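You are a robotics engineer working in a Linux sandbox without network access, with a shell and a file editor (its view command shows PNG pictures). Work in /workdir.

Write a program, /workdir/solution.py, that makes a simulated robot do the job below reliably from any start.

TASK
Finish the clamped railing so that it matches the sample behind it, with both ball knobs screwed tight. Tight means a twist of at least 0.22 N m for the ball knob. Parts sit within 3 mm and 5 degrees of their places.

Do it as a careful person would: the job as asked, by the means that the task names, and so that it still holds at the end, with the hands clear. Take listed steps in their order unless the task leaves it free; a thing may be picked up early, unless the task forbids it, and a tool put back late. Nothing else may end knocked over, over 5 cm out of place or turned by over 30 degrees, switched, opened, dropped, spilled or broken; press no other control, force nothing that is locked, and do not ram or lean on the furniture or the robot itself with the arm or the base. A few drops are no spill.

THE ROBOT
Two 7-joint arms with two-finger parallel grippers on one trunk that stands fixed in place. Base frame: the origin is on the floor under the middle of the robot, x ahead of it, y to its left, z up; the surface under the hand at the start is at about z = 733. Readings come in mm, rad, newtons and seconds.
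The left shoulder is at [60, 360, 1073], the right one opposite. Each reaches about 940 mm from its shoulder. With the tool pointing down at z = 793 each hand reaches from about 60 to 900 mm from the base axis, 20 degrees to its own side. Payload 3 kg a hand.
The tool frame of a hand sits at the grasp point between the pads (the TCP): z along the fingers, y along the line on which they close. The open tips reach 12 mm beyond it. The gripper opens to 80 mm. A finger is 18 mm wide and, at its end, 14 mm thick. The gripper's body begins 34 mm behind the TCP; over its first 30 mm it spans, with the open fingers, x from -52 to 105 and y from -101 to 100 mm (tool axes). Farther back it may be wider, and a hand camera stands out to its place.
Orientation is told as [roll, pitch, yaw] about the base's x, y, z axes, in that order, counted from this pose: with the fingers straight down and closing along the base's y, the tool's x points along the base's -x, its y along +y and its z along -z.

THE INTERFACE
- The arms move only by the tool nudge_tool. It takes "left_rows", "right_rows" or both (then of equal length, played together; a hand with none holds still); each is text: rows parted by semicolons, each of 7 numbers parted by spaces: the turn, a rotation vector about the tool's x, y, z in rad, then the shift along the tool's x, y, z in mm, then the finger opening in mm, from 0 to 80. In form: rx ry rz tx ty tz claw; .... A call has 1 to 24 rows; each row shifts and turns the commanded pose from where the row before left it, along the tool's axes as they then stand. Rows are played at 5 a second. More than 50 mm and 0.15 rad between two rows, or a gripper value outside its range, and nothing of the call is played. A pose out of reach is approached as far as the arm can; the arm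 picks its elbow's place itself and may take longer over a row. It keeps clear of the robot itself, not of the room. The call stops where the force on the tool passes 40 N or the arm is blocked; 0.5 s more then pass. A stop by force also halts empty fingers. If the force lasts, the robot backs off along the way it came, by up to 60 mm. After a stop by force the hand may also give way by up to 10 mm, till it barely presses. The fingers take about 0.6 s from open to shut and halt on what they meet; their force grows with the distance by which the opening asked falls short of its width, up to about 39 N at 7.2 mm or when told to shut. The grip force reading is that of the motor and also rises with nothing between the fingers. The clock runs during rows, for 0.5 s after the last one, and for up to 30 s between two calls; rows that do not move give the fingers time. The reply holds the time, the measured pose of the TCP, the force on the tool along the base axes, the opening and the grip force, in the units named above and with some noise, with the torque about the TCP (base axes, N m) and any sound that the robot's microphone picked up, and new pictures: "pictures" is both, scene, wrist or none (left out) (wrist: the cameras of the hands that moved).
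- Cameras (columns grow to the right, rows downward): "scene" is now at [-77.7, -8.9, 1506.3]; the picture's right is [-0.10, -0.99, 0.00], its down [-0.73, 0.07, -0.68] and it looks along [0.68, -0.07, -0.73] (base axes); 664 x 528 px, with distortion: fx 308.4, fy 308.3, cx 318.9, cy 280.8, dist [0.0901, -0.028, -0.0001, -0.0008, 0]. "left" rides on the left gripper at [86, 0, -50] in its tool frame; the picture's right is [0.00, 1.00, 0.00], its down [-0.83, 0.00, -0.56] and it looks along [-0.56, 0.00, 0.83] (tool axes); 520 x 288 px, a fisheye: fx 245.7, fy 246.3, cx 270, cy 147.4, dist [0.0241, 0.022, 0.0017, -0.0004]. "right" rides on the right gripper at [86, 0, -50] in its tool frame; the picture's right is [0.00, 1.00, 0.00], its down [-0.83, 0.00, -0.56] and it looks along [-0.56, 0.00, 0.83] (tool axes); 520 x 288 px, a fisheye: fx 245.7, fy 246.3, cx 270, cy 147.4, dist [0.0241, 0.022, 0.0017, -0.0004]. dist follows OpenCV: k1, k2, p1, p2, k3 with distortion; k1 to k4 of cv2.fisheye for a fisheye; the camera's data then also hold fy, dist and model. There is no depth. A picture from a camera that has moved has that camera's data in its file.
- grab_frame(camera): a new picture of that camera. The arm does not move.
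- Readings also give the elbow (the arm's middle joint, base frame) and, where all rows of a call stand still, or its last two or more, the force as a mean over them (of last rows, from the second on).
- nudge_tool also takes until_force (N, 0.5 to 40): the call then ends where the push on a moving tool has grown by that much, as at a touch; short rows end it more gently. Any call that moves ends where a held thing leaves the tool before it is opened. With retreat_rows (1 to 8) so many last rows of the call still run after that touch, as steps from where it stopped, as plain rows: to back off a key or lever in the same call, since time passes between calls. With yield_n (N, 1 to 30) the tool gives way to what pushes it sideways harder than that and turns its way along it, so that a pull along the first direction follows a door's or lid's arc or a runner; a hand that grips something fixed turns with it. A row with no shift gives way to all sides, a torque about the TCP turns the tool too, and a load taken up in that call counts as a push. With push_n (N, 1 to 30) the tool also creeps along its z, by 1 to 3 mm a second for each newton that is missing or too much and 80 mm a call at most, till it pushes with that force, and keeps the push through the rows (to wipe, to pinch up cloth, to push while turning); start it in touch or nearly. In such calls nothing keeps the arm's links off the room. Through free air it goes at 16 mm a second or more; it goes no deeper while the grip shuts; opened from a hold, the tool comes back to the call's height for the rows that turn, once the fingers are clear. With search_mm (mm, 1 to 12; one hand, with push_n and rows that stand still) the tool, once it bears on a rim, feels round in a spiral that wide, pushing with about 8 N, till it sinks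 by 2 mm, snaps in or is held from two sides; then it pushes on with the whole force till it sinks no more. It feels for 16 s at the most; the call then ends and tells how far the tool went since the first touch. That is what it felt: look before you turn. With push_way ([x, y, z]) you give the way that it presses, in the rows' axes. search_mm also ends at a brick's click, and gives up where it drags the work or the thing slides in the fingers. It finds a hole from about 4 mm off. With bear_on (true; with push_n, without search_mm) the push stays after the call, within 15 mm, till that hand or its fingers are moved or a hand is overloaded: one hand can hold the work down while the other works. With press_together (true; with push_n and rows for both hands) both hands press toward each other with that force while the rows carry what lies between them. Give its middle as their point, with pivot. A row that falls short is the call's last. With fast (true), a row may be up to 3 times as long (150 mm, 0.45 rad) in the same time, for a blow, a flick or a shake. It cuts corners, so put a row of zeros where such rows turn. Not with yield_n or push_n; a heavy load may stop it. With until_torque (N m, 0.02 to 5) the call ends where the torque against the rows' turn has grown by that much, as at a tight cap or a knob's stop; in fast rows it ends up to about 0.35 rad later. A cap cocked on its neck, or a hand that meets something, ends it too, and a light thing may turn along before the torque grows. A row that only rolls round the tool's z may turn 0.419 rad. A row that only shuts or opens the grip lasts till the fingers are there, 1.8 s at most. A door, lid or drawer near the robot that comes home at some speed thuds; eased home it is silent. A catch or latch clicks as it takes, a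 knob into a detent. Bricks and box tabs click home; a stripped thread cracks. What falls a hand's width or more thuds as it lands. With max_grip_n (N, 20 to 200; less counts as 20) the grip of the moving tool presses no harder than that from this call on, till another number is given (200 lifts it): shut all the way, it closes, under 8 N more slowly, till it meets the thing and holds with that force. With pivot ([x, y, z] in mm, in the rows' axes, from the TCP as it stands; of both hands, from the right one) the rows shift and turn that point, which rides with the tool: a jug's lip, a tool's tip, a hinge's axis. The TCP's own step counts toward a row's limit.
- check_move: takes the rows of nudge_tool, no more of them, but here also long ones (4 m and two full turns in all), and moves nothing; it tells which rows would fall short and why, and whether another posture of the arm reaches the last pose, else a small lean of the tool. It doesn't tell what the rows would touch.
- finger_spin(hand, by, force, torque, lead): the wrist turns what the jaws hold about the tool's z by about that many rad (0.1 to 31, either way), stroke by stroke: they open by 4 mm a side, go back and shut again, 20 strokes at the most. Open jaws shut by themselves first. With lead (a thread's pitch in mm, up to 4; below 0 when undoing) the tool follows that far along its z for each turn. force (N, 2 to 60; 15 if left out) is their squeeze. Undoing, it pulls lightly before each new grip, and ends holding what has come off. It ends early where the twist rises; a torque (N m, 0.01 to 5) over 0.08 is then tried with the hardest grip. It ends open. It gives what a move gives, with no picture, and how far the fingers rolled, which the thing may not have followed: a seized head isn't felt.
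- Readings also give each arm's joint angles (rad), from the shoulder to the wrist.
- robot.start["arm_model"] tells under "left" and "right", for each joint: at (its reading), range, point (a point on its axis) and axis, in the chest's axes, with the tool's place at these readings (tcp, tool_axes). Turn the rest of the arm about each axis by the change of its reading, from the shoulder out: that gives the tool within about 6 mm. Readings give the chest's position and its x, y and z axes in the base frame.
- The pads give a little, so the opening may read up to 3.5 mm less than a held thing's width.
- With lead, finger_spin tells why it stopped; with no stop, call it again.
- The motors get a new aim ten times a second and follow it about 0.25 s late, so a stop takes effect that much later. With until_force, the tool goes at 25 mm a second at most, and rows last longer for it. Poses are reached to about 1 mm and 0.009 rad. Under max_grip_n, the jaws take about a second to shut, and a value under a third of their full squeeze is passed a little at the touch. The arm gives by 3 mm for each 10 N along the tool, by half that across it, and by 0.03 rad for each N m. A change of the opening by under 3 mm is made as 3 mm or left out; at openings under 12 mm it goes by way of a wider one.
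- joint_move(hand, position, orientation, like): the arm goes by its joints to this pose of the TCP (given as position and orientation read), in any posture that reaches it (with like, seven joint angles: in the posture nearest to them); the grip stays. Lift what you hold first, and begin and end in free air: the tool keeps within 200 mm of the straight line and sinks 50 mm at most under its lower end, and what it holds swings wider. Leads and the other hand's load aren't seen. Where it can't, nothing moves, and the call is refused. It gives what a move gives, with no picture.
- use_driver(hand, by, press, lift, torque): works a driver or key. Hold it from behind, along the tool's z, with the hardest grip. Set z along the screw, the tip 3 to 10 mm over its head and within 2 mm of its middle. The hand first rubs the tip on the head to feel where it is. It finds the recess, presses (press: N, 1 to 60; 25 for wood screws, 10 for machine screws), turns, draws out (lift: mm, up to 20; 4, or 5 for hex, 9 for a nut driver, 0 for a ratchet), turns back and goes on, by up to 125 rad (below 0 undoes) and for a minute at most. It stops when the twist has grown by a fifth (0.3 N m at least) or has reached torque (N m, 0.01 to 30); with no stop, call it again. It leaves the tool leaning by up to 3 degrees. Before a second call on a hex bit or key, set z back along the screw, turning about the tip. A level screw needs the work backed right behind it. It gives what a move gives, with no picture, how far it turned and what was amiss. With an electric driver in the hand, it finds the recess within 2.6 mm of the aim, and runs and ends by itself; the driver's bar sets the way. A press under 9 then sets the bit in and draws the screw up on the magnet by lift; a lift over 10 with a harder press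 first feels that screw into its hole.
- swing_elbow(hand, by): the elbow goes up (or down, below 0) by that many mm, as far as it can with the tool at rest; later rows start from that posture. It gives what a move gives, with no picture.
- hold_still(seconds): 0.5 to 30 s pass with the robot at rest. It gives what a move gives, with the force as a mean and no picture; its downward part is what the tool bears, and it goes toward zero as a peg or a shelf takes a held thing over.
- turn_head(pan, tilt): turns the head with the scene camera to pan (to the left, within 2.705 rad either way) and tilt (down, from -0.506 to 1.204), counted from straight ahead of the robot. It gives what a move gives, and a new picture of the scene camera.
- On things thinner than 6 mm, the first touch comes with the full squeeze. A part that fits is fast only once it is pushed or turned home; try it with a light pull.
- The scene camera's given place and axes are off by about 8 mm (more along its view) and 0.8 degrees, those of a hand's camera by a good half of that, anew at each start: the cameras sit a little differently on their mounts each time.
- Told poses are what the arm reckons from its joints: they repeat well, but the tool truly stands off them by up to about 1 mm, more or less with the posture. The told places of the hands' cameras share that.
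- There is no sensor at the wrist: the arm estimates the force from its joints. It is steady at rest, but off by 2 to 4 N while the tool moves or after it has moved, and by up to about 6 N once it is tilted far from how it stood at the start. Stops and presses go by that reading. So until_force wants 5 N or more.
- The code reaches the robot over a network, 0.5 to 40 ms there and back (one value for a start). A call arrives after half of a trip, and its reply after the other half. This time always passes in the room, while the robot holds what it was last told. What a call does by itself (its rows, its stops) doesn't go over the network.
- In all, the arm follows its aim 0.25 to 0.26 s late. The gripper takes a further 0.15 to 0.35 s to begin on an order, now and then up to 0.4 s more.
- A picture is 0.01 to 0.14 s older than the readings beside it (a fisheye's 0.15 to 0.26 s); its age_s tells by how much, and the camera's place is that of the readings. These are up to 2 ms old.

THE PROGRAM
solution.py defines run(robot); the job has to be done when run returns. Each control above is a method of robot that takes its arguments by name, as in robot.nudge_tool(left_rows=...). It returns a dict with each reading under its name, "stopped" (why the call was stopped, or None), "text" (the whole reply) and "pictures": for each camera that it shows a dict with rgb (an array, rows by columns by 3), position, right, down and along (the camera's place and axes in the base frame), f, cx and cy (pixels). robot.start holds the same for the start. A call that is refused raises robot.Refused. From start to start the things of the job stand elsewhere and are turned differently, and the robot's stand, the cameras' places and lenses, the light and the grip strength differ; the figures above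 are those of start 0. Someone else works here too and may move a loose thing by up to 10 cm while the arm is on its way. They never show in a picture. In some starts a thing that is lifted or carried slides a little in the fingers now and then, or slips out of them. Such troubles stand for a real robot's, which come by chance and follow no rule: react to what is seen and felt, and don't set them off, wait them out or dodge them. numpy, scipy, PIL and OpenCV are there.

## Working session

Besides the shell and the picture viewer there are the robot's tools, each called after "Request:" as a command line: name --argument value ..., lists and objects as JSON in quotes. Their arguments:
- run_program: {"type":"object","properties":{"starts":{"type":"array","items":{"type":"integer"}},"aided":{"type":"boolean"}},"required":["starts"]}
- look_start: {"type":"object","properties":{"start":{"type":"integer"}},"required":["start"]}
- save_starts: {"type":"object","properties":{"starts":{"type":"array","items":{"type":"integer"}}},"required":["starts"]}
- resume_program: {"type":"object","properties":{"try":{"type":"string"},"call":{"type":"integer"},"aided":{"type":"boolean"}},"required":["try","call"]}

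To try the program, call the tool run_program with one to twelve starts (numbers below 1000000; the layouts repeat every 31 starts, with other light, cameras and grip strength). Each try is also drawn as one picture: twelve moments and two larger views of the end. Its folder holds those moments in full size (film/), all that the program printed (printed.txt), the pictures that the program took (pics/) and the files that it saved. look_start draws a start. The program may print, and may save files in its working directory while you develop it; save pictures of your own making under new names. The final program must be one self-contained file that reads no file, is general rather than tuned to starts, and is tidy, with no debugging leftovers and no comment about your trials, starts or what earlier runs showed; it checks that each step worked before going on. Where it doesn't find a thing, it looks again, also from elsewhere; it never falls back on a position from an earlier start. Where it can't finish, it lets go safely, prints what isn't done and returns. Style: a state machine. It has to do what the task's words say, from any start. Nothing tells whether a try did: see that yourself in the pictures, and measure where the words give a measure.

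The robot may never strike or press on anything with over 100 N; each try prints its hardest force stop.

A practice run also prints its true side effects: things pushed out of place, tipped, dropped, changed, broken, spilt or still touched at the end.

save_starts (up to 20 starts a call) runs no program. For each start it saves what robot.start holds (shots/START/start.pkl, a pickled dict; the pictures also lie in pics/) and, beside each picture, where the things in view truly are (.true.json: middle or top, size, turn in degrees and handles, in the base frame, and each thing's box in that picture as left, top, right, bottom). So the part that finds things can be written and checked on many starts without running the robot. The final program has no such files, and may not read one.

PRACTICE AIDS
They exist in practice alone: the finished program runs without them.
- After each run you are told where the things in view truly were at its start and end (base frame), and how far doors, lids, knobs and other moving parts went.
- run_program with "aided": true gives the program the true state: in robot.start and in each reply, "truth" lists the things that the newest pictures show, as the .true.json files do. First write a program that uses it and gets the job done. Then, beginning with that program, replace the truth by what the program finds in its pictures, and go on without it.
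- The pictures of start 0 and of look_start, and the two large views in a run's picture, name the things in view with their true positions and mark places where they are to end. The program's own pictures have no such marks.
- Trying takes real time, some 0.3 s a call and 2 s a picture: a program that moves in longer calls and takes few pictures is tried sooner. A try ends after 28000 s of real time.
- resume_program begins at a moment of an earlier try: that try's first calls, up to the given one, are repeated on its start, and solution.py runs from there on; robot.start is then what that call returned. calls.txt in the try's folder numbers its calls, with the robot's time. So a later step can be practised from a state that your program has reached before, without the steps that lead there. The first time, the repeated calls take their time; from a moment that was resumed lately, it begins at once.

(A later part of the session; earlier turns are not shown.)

View /workdir/dev/b.png

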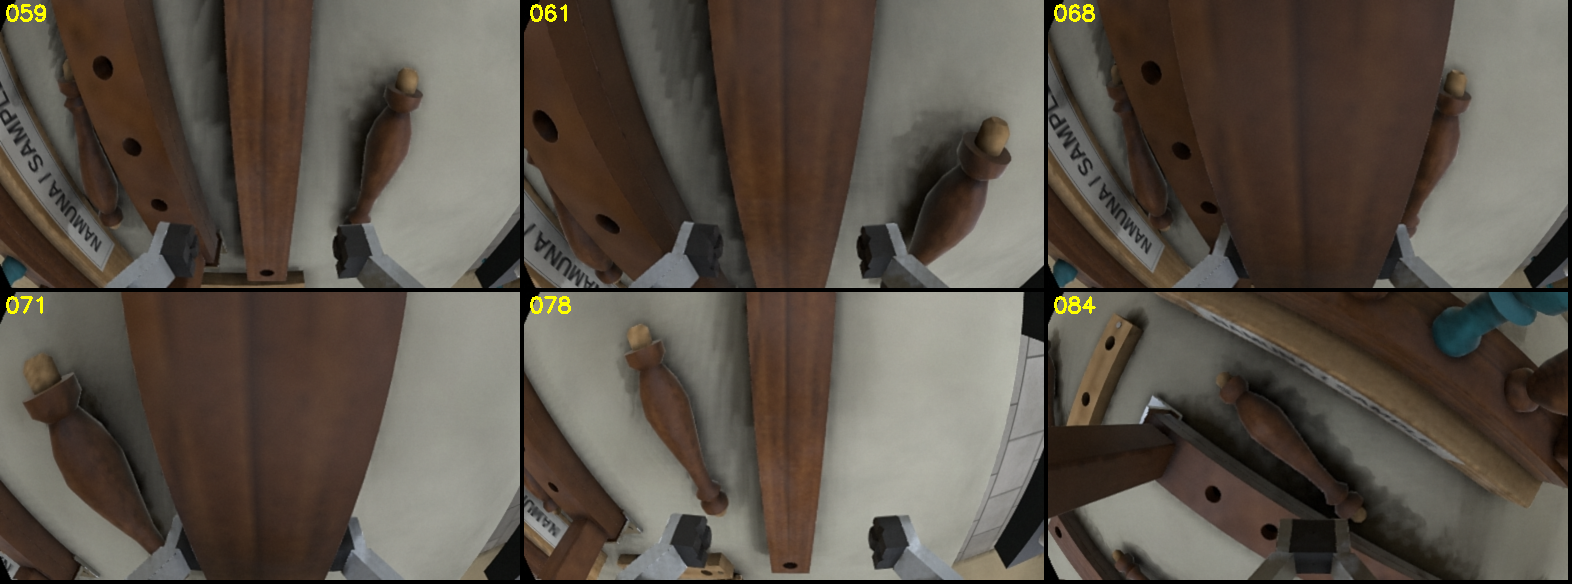

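```bash
cd /workdir; ls; ls runs | tail -12; wc -l solution.py dev/src/*.py; diff -r dev/src /tmp/src_v13 && echo same
```

```text
dev
pics
runs
shots
solution.py
start0
035_start1083
035_start1084
036_start1075
036_start1082
037_start1056
037_start1057
037_start1058
037_start1059
037_start1060
037_start1061
037_start1062
037_start1110
  2470 solution.py
    96 dev/src/01_base.py
   228 dev/src/02_shapes.py
   287 dev/src/03_view.py
   258 dev/src/04_find.py
   205 dev/src/05_arm.py
   381 dev/src/06_grips.py
   207 dev/src/07_rig.py
   210 dev/src/08_scene.py
   140 dev/src/09_tactics.py
   440 dev/src/10_job.py
  4922 total
same
```

View /workdir/dev/b.png

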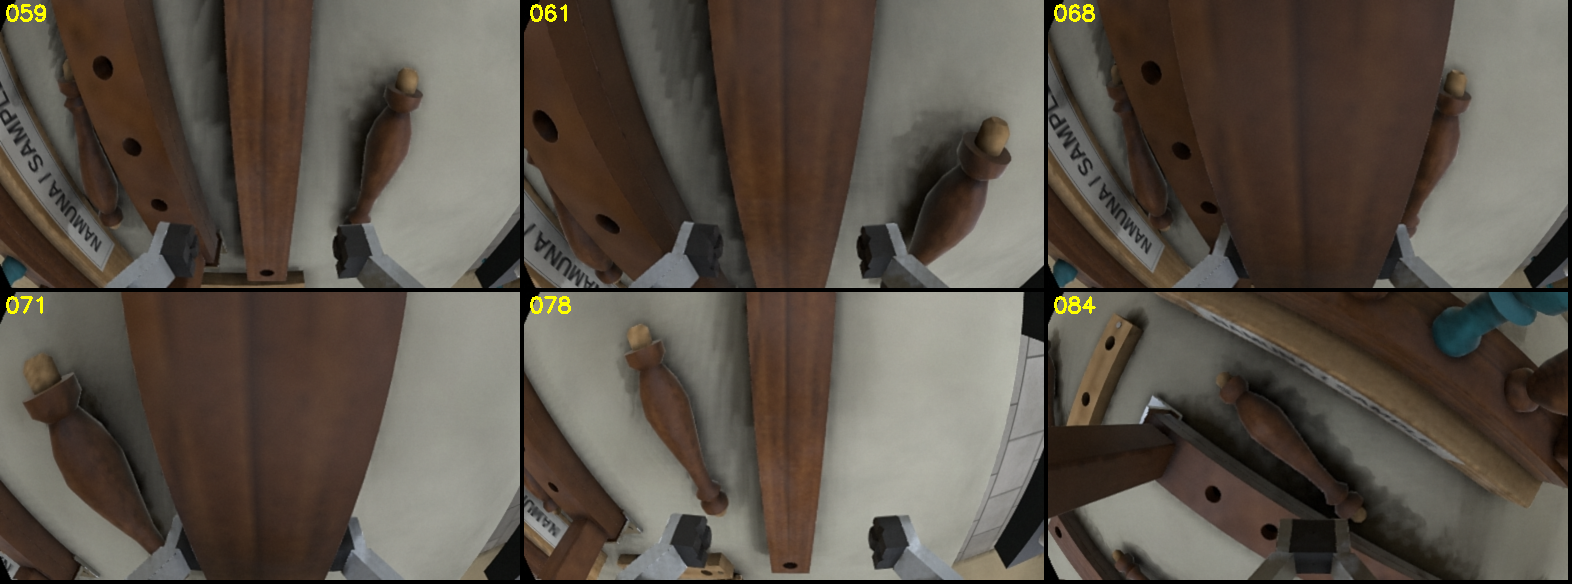

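```bash
cd /workdir; cat dev/src/01_base.py dev/src/06_grips.py
```

```text
"""Finish a clamped railing so that it matches the sample behind it.

The robot finds the frame, calibrates its cameras on it, reads the order of the balusters from the
sample and finds the loose parts. Each part is then picked and taken to its place. A part that no
grip takes there directly is first laid down where one does. Lengths are mm, angles rad, and poses
4 x 4 matrices in the base frame.
"""
import heapq
import itertools
from dataclasses import dataclass, field, replace

import cv2
import numpy as np
from scipy.spatial import ConvexHull
from scipy.spatial.transform import Rotation

HANDS = ("left", "right")
TABLE = 733.0
UP = np.array([0.0, 0.0, 1.0])
TOOL_DOWN = np.diag([-1.0, 1.0, -1.0])


class Setback(Exception):
    """A step did not work; the job goes on from a new look at the table."""


def other_hand(hand):
    return HANDS[hand == "left"]


# ---------------------------------------------------------------- geometry

def unit(v):
    return v / (np.linalg.norm(v, axis=-1, keepdims=True) + 1e-12)


def turn(vector):
    vector = np.asarray(vector, float)
    return Rotation.from_rotvec(vector.reshape(-1, 3)).as_matrix().reshape(vector.shape + (3,))


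def turn_vector(matrix):
    return Rotation.from_matrix(matrix.reshape(-1, 3, 3)).as_rotvec().reshape(matrix.shape[:-1])


def yawed(angle):
    return turn(np.multiply.outer(angle, UP))


def wrapped(angle):
    return (angle + np.pi) % (2 * np.pi) - np.pi


def angle_between(a, b):
    return np.arctan2(np.linalg.norm(np.cross(a, b), axis=-1), np.sum(a * b, axis=-1))


def shortest_turn(a, b):
    """The rotation vector that takes direction a to direction b."""
    return unit(np.cross(a, b)) * angle_between(a, b)[..., None]


def pose(position=(0, 0, 0), rotation=np.eye(3)):
    position = np.asarray(position, float)
    out = np.zeros(np.broadcast_shapes(position.shape[:-1], rotation.shape[:-2]) + (4, 4))
    out[..., :3, :3], out[..., :3, 3], out[..., 3, 3] = rotation, position, 1
    return out


def place(poses):
    return poses[..., :3, 3]


def axes(poses):
    return poses[..., :3, :3]


def inverse(poses):
    return np.linalg.inv(poses)


def shifted(poses, offset):
    return pose(place(poses) + offset, axes(poses))


def carried(poses, points):
    """Points given in the axes of one or many poses, in the outer frame."""
    return points @ np.swapaxes(axes(poses), -1, -2) + place(poses)[..., None, :]


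def grid(*ranges):
    return np.stack(np.meshgrid(*ranges, indexing="ij"), -1).reshape(-1, len(ranges)).astype(float)


def ramp(value, low, high):
    return np.clip((value - low) / (high - low), 0, 1)
# ---------------------------------------------------------------- ways to grip a part

@dataclass(eq=False)
class Grip:
    """The tool's pose in a part's axes, the width between the pads, and how much this grip is liked."""
    tool: np.ndarray
    width: float
    merit: float
    pitch: float
    along: float
    skew: float = 0.0


def skewing(along, skew):
    """A turn of a lying part about the upright through a place on its axis."""
    return pose(along * UP, turn([skew, 0, 0])) @ pose(-along * UP)


def clear_of_body(shape, tool):
    points = carried(inverse(tool), shape.edges[:, 0])
    return not ((points > HAND_BODY[:, :1] - 3) & (points < HAND_BODY[:, 1:] + 3)).all(-1).any()


def grips_on(shape, choices, back=2.0, turns=(0, 180), skews=(0,), to_shape=np.eye(4)):
    """Grips at places along a part's axis, pitched toward its foot, that keep the hand off the part."""
    grips = []
    for (along, degrees, merit), spin, skew in itertools.product(choices, np.radians(turns), np.radians(skews)):
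        pitch = np.radians(degrees)
        square = pose(along * UP, turn([0, -np.pi / 2 - pitch, 0]) @ yawed(np.pi + spin)) @ pose(-back * UP)
        tool = to_shape @ skewing(along, skew) @ square
        if clear_of_body(shape, tool):
            points = carried(inverse(tool), shape.edges[:, 0])
            between = points[(np.abs(points[:, 0]) < 10.5) & (points[:, 2] < 12), 1]
            tool = tool @ pose([0, (between.min() + between.max()) / 2, 0])
            grips.append(Grip(tool, np.ptp(between), merit - back / 15 - abs(skew), pitch, along, skew))
    return grips


def baluster_grips(shape, places):
    """The usual grips on a baluster; for where it lies hemmed in, shallow ones and skew ones that may turn it."""
    crosswise = [(along, degrees, merit - abs(degrees) / 100)
                 for along, merit in places for degrees in range(-30, 31, 15)]
    usual = grips_on(shape, crosswise + [(71, 45, 0), (-71, -45, -0.5), (71, 60, 0), (71, 75, 0), (71, 90, 0.2)])
    steep = [choice for choice in crosswise if abs(choice[1]) < 20]
    return usual, grips_on(shape, crosswise, 6.0), grips_on(shape, steep, 5.0, skews=(-32, -20, 20, 32))


GRIPS, SPARE_GRIPS, SKEW_GRIPS = {}, {}, {}
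GRIPS[VASE], SPARE_GRIPS[VASE], SKEW_GRIPS[VASE] = baluster_grips(
    VASE, [(-31, 0.3), (0, 0), (36, 0), (71, -0.3), (-71, -0.3)])
GRIPS[BOBBIN], SPARE_GRIPS[BOBBIN], SKEW_GRIPS[BOBBIN] = baluster_grips(BOBBIN, [(0, 0.3), (42, 0), (71, -0.3)])
RIGHTING_GRIPS = grips_on(KNOB, [(0, 65, 0.3)], turns=[0]) + grips_on(KNOB, [(0, 35, 0.3)], turns=[180])
GRIPS[KNOB] = grips_on(KNOB, [(0, degrees, degrees / 180) for degrees in (50, 75, 90)]) + RIGHTING_GRIPS
SPARE_GRIPS[KNOB] = [grip for back in (2.0, 6.0) for grip in grips_on(
    KNOB, [(0, degrees, -1) for degrees in range(-22, 45, 11)], back, range(0, 360, 30))]
GRIPS[RAIL] = grips_on(RAIL, [(along, degrees, -abs(along) / 60 - abs(degrees) / 40)
                              for along in range(-60, 61, 20) for degrees in (0, -10, 10, -20, 20, -30, 30)],
                       to_shape=pose(rotation=np.array([[0, 0, 1], [0, -1, 0], [1, 0, 0]])))
SAME_POSES = {BOBBIN: [pose(), pose(rotation=turn([np.pi, 0, 0]))], RAIL: [pose(), pose(rotation=yawed(np.pi))]}
GAPS = (2.5, 4, 7, 12)


@dataclass(eq=False)
class Press(Grip):
    """Fingertips set on a lying baluster, or behind its end; width is their opening.

    track is how far it can roll under them, lead how far they gain on it for each mm that it rolls,
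    and slides whether they can take it toward its foot and toward its head.
    """
    track: float = 0.0
    lead: float = 1.0
    slides: tuple = (False, False)


FINGERS_DOWN, LEANS = turn([0, -np.pi / 2, 0]), np.arange(-6, 7) / 8


def presses_on(shape, places):
    """The farther the fingers lean, the squarer they must stand to the baluster; a neck holds best for a drag."""
    presses = []
    for (along, radius), (yaw, pitch) in itertools.product(places, grid(np.arange(24) * np.pi / 12, LEANS)):
        neck, askew, across = radius < 10, abs(np.sin(2 * yaw)), abs(np.cos(yaw))
        if abs(pitch) < (0.8 if askew < 0.1 and neck else 0.6 if askew < 0.6 or neck else 0.3):
            tip = pose([radius, 0, along], turn([yaw, 0, 0]) @ turn([0, pitch, 0]) @ FINGERS_DOWN)
            tool = tip @ pose([9 * np.sign(np.round(tip[0, 0], 3)), 0, -12])
            track = 6.5 + 10 * across if pitch else 10 + 6 * across
            drags = neck or (across < 0.3 and radius > 13)
            merit = neck / 2 - abs(pitch) * (1 + askew)
            presses.append(Press(tool, 0, merit, pitch, along, 0, track, 0.6 if neck else 1, (drags, drags)))
    return [press for press in presses if clear_of_body(shape, press.tool)]


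def pushes_on(shape):
    """The back of a finger just behind either end; an open hand reaches farther past what stands beside it."""
    level, pushes = turn([0, -np.arcsin(LYING[shape][1]), 0]), []
    for end, opening, side, skew, pitch in grid((-1, 1), (0, 80), (-1, 1), (-0.25, 0, 0.25), LEANS):
        tip = pose(end * 94 * UP, level @ turn([side * np.pi / 2 + skew, 0, 0]) @ turn([0, pitch, 0]) @ FINGERS_DOWN)
        tool = tip @ pose([0, end * side * (opening / 2 + 14), -7])
        merit = 0.3 - abs(pitch) - 2 * abs(skew)
        pushes.append(Press(tool, opening, merit, pitch, end * 94, skew, slides=(end > 0, end < 0)))
    return pushes


PRESSES = {VASE: presses_on(VASE, [(-31, 17), (37, 7.5), (68, 13)]) + pushes_on(VASE),
           BOBBIN: presses_on(BOBBIN, [(0, 14), (42, 8), (-42, 8)]) + pushes_on(BOBBIN)}


def fitting_grips(seat):
    """The grips with which a part can be put into its seat."""
    grips, up = GRIPS[seat.shape], seat.local[2, 2]
    if seat.shape is KNOB:
        return [g for g in grips if g.pitch > 1.5]
    return grips if seat.shape is RAIL else [g for g in grips if up * g.along > 60 and up * g.pitch > 0.5]


def upright(at):
    return np.abs(at[..., 2, 2]) > 0.8


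def lying_baluster(part):
    return part.shape in BALUSTERS and not upright(part.pose)


def rolls(part):
    return part.shape in BALUSTERS and abs(part.pose[2, 2]) < 0.25


def spun_level(at):
    """A round part's pose, spun about its axis till its x axis points as far up as it can."""
    return at @ pose(rotation=yawed(np.arctan2(at[..., 2, 1], at[..., 2, 0])))


def spins(shape, at, coarse=False):
    """The turns about its axis by which a grip on a part can be shifted."""
    if not shape.round:
        degrees = [0]
    elif upright(at).all():
        degrees = np.arange(0, 360, 45 if coarse else 10)
    else:
        degrees = [0] if coarse else np.arange(-30, 31, 6)
    return pose(rotation=yawed(np.radians(degrees)))


def off_table(tools):
    """Draws tools back along their fingers, by a few mm at most, till the tips clear the table."""
    tips = carried(tools, grid([-9, 9], [-30, 30], [12]))[..., 2].min(-1)
    back = np.clip((TABLE + 3.5 - tips) / np.maximum(-tools[..., 2, 2], 0.3), 0, 6)
    return shifted(tools, -back[..., None] * tools[..., :3, 2])


def way_out(tools):
    """The steepest way up in the plane of the pads."""
    return unit(UP - tools[..., :3, 1] * tools[..., 2, 1, None])


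def footprint(shape, poses):
    """A part's points, brought down to where anything that stands beside it is met."""
    return carried(poses, shape.cloud) * [1, 1, 0] + (TABLE + 12) * UP


@dataclass
class Hold:
    """A hand at a grip on a part."""
    hand: str
    grip: Grip
    part_pose: np.ndarray
    tool: np.ndarray
    opening: float
    score: float


GOOD, FAIR, POOR = 1.0, 0.5, -1.0


def best_score(holds):
    return max((hold.score for hold in holds), default=-np.inf)


class Planner:
    """Finds holds on parts, and free spots on the table from which a part can be fitted."""
    MOST_FAILURES = 3

    def __init__(self, arms):
        self.arms, self.failed = arms, []

    @staticmethod
    def ease(tools, width, terrain):
        """How far hands may be off before they touch anything, and the opening that allows most."""
        ease, opening = np.zeros(len(tools)), np.zeros(len(tools))
        left = np.flatnonzero((tools[:, 2, 2] < -0.45) & (terrain.room(carried(tools, finger_cloud(width + 5))) > 0))
        body = carried(tools[left], BODY_CLOUD)
        body_room = np.minimum(terrain.room(body), 2 * (body[..., 2].min(1, initial=np.inf) - TABLE - 2))
        for gap in np.minimum(GAPS, (80 - width) / 2):
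            fingers = terrain.room(carried(tools[left], finger_cloud(width + 2 * gap)))
            room = np.minimum(np.minimum(fingers, body_room), gap)
            better = room > ease[left]
            ease[left[better]], opening[left[better]] = room[better], width + 2 * gap
        return ease, opening

    def rate(self, hand, tools, ease, terrain, lift):
        """Scores for tool poses that the arm reaches, also lift mm higher; minus infinity for the others."""
        arm, scores = self.arms[hand], np.full(len(tools), -np.inf)
        ease = np.minimum(ease, terrain.room(carried(tools, BUMPS[hand])))
        left = np.flatnonzero((ease > 0) & (np.linalg.norm(place(tools) - arm.shoulder, axis=1) < 1000))
        if len(left):
            joints, slack = arm.solve(tools[left])
            above, miss = arm.approach(joints, shifted(tools[left], lift * UP), 4)
            slack = np.where(miss < 1, np.minimum(slack, arm.slack(above)), -1)
            room = terrain.link_room(arm.links(joints)) - LINK_GAP
            good = (slack > 0.04) & (room > 2)
            merit = (np.log(ease[left]) + 0.7 * np.log(np.clip(slack, 0.01, 0.4) / 0.4)
                     + 0.5 * np.log(np.clip(room, 1, 25) / 25)
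                     - np.abs(tools[left, 2, 1]) - 0.1 * np.abs(joints[:, [2, 4, 6]]).sum(1))
            scores[left[good]] = merit[good]
        failures = sum(np.abs((tools - tool) * [50, 50, 50, 1]).max((1, 2)) < 20
                       for who, tool in self.failed if who == hand)
        return np.where(failures < self.MOST_FAILURES, scores - 0.8 * failures, -np.inf)

    def holds(self, shape, at, terrain, grips=None, hands=HANDS, each=1):
        """The best hold or holds of each hand with each grip on a part at a pose, best first."""
        starts = at @ np.array(SAME_POSES.get(shape, [pose()]))
        starts = spun_level(starts) if shape.round else starts
        grips = GRIPS[shape] if grips is None else grips
        poses = (starts[:, None] @ spins(shape, at)).reshape(-1, 4, 4)
        tools = off_table(poses @ np.array([grip.tool for grip in grips])[:, None])
        ease, opening = np.swapaxes([self.ease(t, grip.width, terrain) for t, grip in zip(tools, grips)], 0, 1)
        holds = []
        for hand in hands:
            scores = self.rate(hand, tools.reshape(-1, 4, 4), ease.ravel(), terrain, 35).reshape(ease.shape)
            holds += [Hold(hand, grip, poses[k], tools[g, k], opening[g, k], scores[g, k] + grip.merit)
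                      for g, grip in enumerate(grips) for k in np.argsort(-scores[g])[:each] if scores[g, k] > -np.inf]
        return sorted(holds, key=lambda hold: -hold.score)

    def best_at(self, hold, shape, spots, terrain):
        """The best score of a hold's hand and grip on a part at each of some spots."""
        turns = spins(shape, spots, coarse=True)
        tools = off_table(spots[:, None] @ turns @ hold.grip.tool).reshape(-1, 4, 4)
        ease = self.ease(tools, hold.grip.width, terrain)[0]
        return self.rate(hold.hand, tools, ease * (ease >= 4), terrain, 35).reshape(len(spots), -1).max(1)

    def picks(self, part, terrain):
        """The holds on a loose part; the spare ones too where the usual ones are poor."""
        holds = self.holds(part.shape, part.pose, terrain)
        if best_score(holds) < GOOD and part.shape in SPARE_GRIPS and not upright(part.pose):
            holds += self.holds(part.shape, part.pose, terrain, SPARE_GRIPS[part.shape])
        return sorted(holds, key=lambda hold: -hold.score)

    def all_picks(self, part, terrain):
        """The picks on a loose part; where they are poor, also skew ones, best with room for it to turn square."""
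        holds = self.picks(part, terrain)
        if best_score(holds) <= FAIR and rolls(part):
            for hold in self.holds(part.shape, part.pose, terrain, SKEW_GRIPS[part.shape]):
                square = footprint(part.shape, hold.part_pose @ skewing(hold.grip.along, hold.grip.skew))
                holds.append(hold if terrain.room(square) else replace(hold, score=hold.score - 0.7))
        return sorted(holds, key=lambda hold: -hold.score)

    @staticmethod
    def free_spots(shape, lying, frame, terrain):
        """Resting poses on the table before the frame, with room round the part; and that room."""
        yaws = range(0, 360, 30) if lying else [0] if shape is KNOB else [-30, -15, 0, 15, 30, 150, 165, 180, 195, 210]
        x, y, yaw = grid(np.arange(-400, 401, 40), np.arange(80, 340, 30), np.radians(yaws)).T
        spots = frame @ shifted(resting(shape, x, y, yaw, lying), -place(frame)[2] * UP)
        clouds = footprint(shape, spots)
        room = terrain.room(clouds)
        local = carried(inverse(frame), clouds)
        free = (room >= 20) & (np.abs(local[..., 0]).max(1) < 470) & (local[..., 1].max(1) < 350)
        return spots[free], room[free]

    def stations(self, part, lying, holds, fits, frame, terrain):
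        """Pairs of a hold and a spot to put the part with it, best where one of the fits takes it up again."""
        spots, room = self.free_spots(part.shape, lying, frame, terrain)
        if not len(spots):
            return []
        taken_up = [self.best_at(fit, part.shape, spots, terrain) + fit.score for fit in fits]
        later = np.max(taken_up + [np.full(len(spots), -20.0)], axis=0)
        later += np.log(room) - np.linalg.norm(place(spots) - place(part.pose), axis=1) / 600
        options, useful = [], []
        for hold in (hold for hold in holds if useful.count(hold.hand) < 4):
            near = np.linalg.norm(place(spots)[:, :2] - self.arms[hold.hand].shoulder[:2], axis=1) < 800
            best = np.argsort(np.where(near, -later, np.inf))[:200]
            scores = self.best_at(hold, part.shape, spots[best], terrain) + later[best] + 3 * hold.score
            options += [(scores[k], hold, spots[best[k]]) for k in np.argsort(-scores)[:12] if scores[k] > -np.inf]
            useful += [hold.hand] * bool(scores.max() > -np.inf)
        return [option[1:] for option in sorted(options, key=lambda option: -option[0])]

    def way_stations(self, part, holds, fits, frame, terrain):
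        """Stations for a part; a toppled knob that no hold stands up is laid where another does."""
        found = self.stations(part, part.shape in BALUSTERS, holds, fits, frame, terrain)
        if found or part.shape is not KNOB:
            return found
        righting = [Hold(hand, grip, part.pose, grip.tool, 80, 0) for hand in HANDS for grip in RIGHTING_GRIPS]
        return self.stations(part, True, holds, righting, frame, terrain)


class Shoving:
    """Plans how fingertips that press on a lying baluster bring it to a better place.

    The baluster slides lengthwise with them, and rolls crosswise by half of their way.
    Its places are cells, counted in steps along and across it.
    """
    CELL, SPAN, COSTS = np.array([[12], [6]]), np.array([26, 14]), np.array([0.04, 0.09])

    def __init__(self, planner, part, terrain):
        self.planner, self.part, self.terrain, self.grips = planner, part, terrain, PRESSES[part.shape]
        self.tools = spun_level(part.pose) @ np.array([grip.tool for grip in self.grips])
        across = unit(np.cross(part.pose[:3, 2], UP))
        self.ways = self.CELL * np.array([np.cross(UP, across), across])
        self.tracks, self.backs, self.forths = np.array([(press.track, *press.slides) for press in self.grips]).T
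        clouds = np.array([np.concatenate([finger_cloud(press.width), BODY_CLOUD]) for press in self.grips])
        self.clouds = carried(self.tools, clouds)
        self.scores = {}

    def moved(self, cell):
        return shifted(self.part.pose, cell @ self.ways)

    def jam(self, cell):
        """How many of the baluster's points would be close to other things."""
        return (self.terrain.room(footprint(self.part.shape, self.moved(cell))[:, None]) < 2.5).sum()

    def presses(self, cell):
        """The score of each hand with each press when the fingertips are at a cell."""
        if cell not in self.scores:
            tools = shifted(self.tools, cell @ self.ways)
            ease = np.minimum(self.terrain.room(self.clouds + cell @ self.ways), 12)
            scores = np.array([self.planner.rate(hand, tools, ease * (ease > 1), self.terrain, 35) for hand in HANDS])
            self.scores[cell] = scores + [grip.merit for grip in self.grips]
        return self.scores[cell]

    def along(self, path):
        """The fingertips' cells as the baluster goes through some cells in one stroke, and the presses' scores."""
        rolled = path[:, 1] - (path[:, 1].max() + path[:, 1].min()) / 2
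        cells = path + rolled[:, None] * [0, 1]
        scores = np.min([self.presses(tuple(cell)) for cell in cells], axis=0)
        slid = np.diff(path[:, 0])
        able = self.tracks >= np.ptp(rolled) * self.CELL[1]
        able &= (-self.backs <= slid.min()) & (slid.max() <= self.forths)
        return cells, np.where(able, scores, -np.inf)

    def paths(self, least):
        """Chains of cells to where the best pick scores over least, the most worthwhile first."""
        queue, done = [(0.0, True, ((0, 0),))], set()
        while queue:
            cost, going_on, path = heapq.heappop(queue)
            cell = path[-1]
            if not going_on:
                yield np.array(path)
            elif cell not in done:
                done.add(cell)
                score = best_score(self.planner.picks(Thing(self.part.shape, self.moved(cell)), self.terrain))
                if score > least and any(cell):
                    heapq.heappush(queue, (cost + 2 * max(GOOD + 0.5 - score, 0), False, path))
                for step in itertools.product((-1, 0, 1), repeat=2):
                    beside = (cell[0] + step[0], cell[1] + step[1])
                    fresh = beside not in done and (np.abs(beside) <= self.SPAN).all()
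                    if fresh and self.jam(beside) <= self.jam(cell):
                        press = self.along(np.array([cell, beside]))[1].max()
                        if press > -np.inf:
                            toil = np.abs(step) @ self.COSTS * (1 + max(GOOD - press, 0) / 2)
                            heapq.heappush(queue, (cost + toil, True, path + (beside,)))

    def strokes(self, path):
        """Holds that go along all of a path, each with the fingers' way from there and the baluster's shift.

        Flat fingertips start short of the baluster's top; an edge, which would squeeze it out there, starts on it.
        """
        cells, scores = self.along(path)
        for h, k in zip(*np.unravel_index(np.argsort(-scores, axis=None)[:10], scores.shape)):
            if scores[h, k] > -np.inf:
                press = self.grips[k]
                start = shifted(self.tools[k], cells[0] @ self.ways * (press.track >= 10))
                yield (Hold(HANDS[h], press, self.part.pose, start, press.width, scores[h, k]),
                       path[1:] * [1, 1 + press.lead] @ self.ways, path[-1] @ self.ways)

    def first_strokes(self, least):
        """The strokes with which a way to a better place can begin, the best ways and the longest strokes first."""
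        tried = set()
        for path in itertools.islice(self.paths(least), 12):
            for count in range(min(len(path), 9), 1, -1):
                if path[:count].tobytes() not in tried:
                    tried.add(path[:count].tobytes())
                    yield from self.strokes(path[:count])
```

```bash
cd /workdir; cat dev/src/09_tactics.py; cat runs/037_start1110/printed.txt | head -50
```

```text
# ---------------------------------------------------------------- what to do next

@dataclass
class Step:
    """A hold on a part and what for: to fit it into a seat, to shove it, or else to lay it aside.

    Where the arm would come to the hold in a bad posture, start is a pose and a posture to come from.
    """
    part: Thing
    hold: Hold
    seat: Seat = None
    stroke: np.ndarray = None
    shift: np.ndarray = None
    start: tuple = None


def approach_stops(tool):
    """Where the tool pauses on its way down to a pose: high over it, just clear of the part, and there."""
    near = shifted(tool, 30 * way_out(tool))
    return [shifted(near, 65 * UP), near, tool]


class Tactics:
    """Offers next steps, the most useful first."""
    FEW_SHOVES, MOST_SHOVES = 7, 22

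    def __init__(self, scene, planner):
        self.scene, self.planner = scene, planner

    def later_terrain(self, part, seats):
        """The terrain, without one part, once some seats are filled."""
        return self.scene.terrain(part, [Thing(s.shape, self.scene.frame @ s.local) for s in seats if not s.part])

    def finished_terrain(self, part):
        return self.later_terrain(part, [seat for seat in self.scene.seats if seat.stage == 0])

    def fits(self, part, seat):
        """The holds with which a part goes into a seat when its turn has come."""
        terrain = self.later_terrain(part, [other for other in self.scene.seats if other.stage < seat.stage])
        return self.planner.holds(seat.shape, self.scene.frame @ seat.local, terrain, fitting_grips(seat))

    def next_fits(self, part):
        """The best few holds that take a part into any empty seat of its shape, scored by the worst seat."""
        seats = [seat for seat in self.scene.seats if seat.shape is part.shape and seat.part in (None, part)]
        tables = [{(fit.hand, fit.grip): fit for fit in self.fits(part, seat)} for seat in seats]
        fits = [replace(fit, score=min(table[key].score if key in table else -3 for table in tables))
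                for key, fit in tables[0].items() if part.shape not in BALUSTERS or abs(fit.grip.pitch) < 0.9]
        return sorted(fits, key=lambda fit: -fit.score)[:6]

    def stations(self, part, holds):
        """Pairs of a hold and a spot from which a part can be fitted, also once the balusters stand."""
        terrain = self.finished_terrain(part)
        return self.planner.way_stations(part, holds, self.next_fits(part), self.scene.frame, terrain)

    def best_pick(self, part, terrain):
        return best_score(self.planner.picks(part, terrain))

    def lying_on(self, part):
        """The balusters that are propped up on a part."""
        propped = [other for other in self.scene.loose if other is not part and lying_baluster(other)
                   and other.pose[2, 3] > max(part.pose[2, 3], TABLE + 16) + 4]
        return [other for other in propped if Terrain([other]).room(carried(part.pose, part.shape.skin)) < 2.5]

    def way_free(self, part, terrain):
        """The space taken by the best way to get hold of a part, with any shoves before; None if there is no way."""
        places = part.pose[None]
        if rolls(part) and best_score(self.planner.all_picks(part, terrain)) <= FAIR:
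            shoving = Shoving(self.planner, part, terrain)
            places = shoving.moved(next(shoving.paths(-np.inf), np.zeros((1, 2))))
        for hold in self.planner.all_picks(Thing(part.shape, places[-1]), terrain):
            hand = carried(hold.tool, hand_cloud(hold.hand, hold.opening))
            return np.concatenate([*footprint(part.shape, places), hand])
        return None

    def in_the_way(self, part):
        """The loose parts that keep the hands from a part; or else the fitted balusters, each once, if only they do."""
        scene = self.scene
        space = self.way_free(part, Terrain(scene.fixtures + scene.fitted()))
        if space is not None:
            return [other for other in scene.loose if other is not part and Terrain([other]).room(space) < 35]
        standing = [seat.part for seat in scene.seats if seat.part and not seat.emptied]
        if standing and scene.open_seats()[0].stage == 0 and self.way_free(part, Terrain(scene.fixtures)) is not None:
            return sorted(standing, key=lambda other: np.linalg.norm(place(other.pose - part.pose)))
        return []

    def hemmed_in(self, part):
        """Whether a part has no fair hold at all, or would lose it once the balusters stand."""
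        later = self.best_pick(part, self.finished_terrain(part))
        if later > GOOD:
            return False
        now = self.best_pick(part, self.scene.terrain(part))
        return later < now - 0.2 or lying_baluster(part)

    def direct(self, part, seat, least):
        """Steps that take a part to a seat in one grip."""
        fits = {(fit.hand, fit.grip): fit.score for fit in self.fits(part, seat)}
        picks = self.planner.holds(part.shape, part.pose, self.scene.terrain(part), fitting_grips(seat))
        scores = [(pick.score + fits[pick.hand, pick.grip], pick) for pick in picks
                  if min(pick.score, fits.get((pick.hand, pick.grip), -np.inf) + 1) > least]
        return [(score, Step(part, pick, seat)) for score, pick in scores]

    def aside(self, part, picks):
        """Steps that lay a part where it is easy to fit from."""
        return [Step(part, hold) for hold in {id(hold): hold for hold, _ in self.stations(part, picks)}.values()]

    def freeing(self, part):
        """Steps that get a part out of where it lies: by a grip, by shoving it, or by clearing its neighbours."""
        for other in self.lying_on(part):
            yield from self.freeing(other)
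        terrain = self.scene.terrain(part)
        picks = self.planner.all_picks(part, terrain)
        shoving = Shoving(self.planner, part, terrain) if rolls(part) and part.shoves < self.MOST_SHOVES else None
        score = best_score(picks)
        least = FAIR if part.shoves < self.FEW_SHOVES else POOR
        if score > least:
            yield from self.aside(part, picks)
        if shoving:
            yield from (Step(part, hold, None, *ways) for hold, *ways in shoving.first_strokes(max(score + 0.4, POOR)))
        for other in self.in_the_way(part):
            yield from self.aside(other, self.planner.picks(other, self.scene.terrain(other)))
        if score <= least:
            yield from self.aside(part, picks)

    def steps(self):
        seats = self.scene.open_seats()
        due = [part for part in self.scene.loose if any(seat.shape is part.shape for seat in seats)]
        if seats[0].stage == 0:
            hemmed = [part for part in self.scene.loose if self.hemmed_in(part)]
            for part in sorted(hemmed, key=lambda part: -self.best_pick(part, self.scene.terrain(part))):
                yield from self.freeing(part)
        for shape in dict.fromkeys(seat.shape for seat in seats):
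            parts = [part for part in due if part.shape is shape]
            for least in (GOOD - 0.3, -np.inf):
                for seat in (seat for seat in seats if seat.shape is shape):
                    options = [option for part in parts if not self.lying_on(part)
                               for option in self.direct(part, seat, least)]
                    yield from (step for _, step in sorted(options, key=lambda option: -option[0])[:6])
                for part in parts:
                    if least == -np.inf or not (upright(part.pose) or part.laid):
                        yield from self.freeing(part)
Setback: joint_move was refused: it found no way there; nothing moved.
Not done: a brown baluster is not in its place; a top rail is not in its place; a ball knob is not in its place; a ball knob is not in its place.
```

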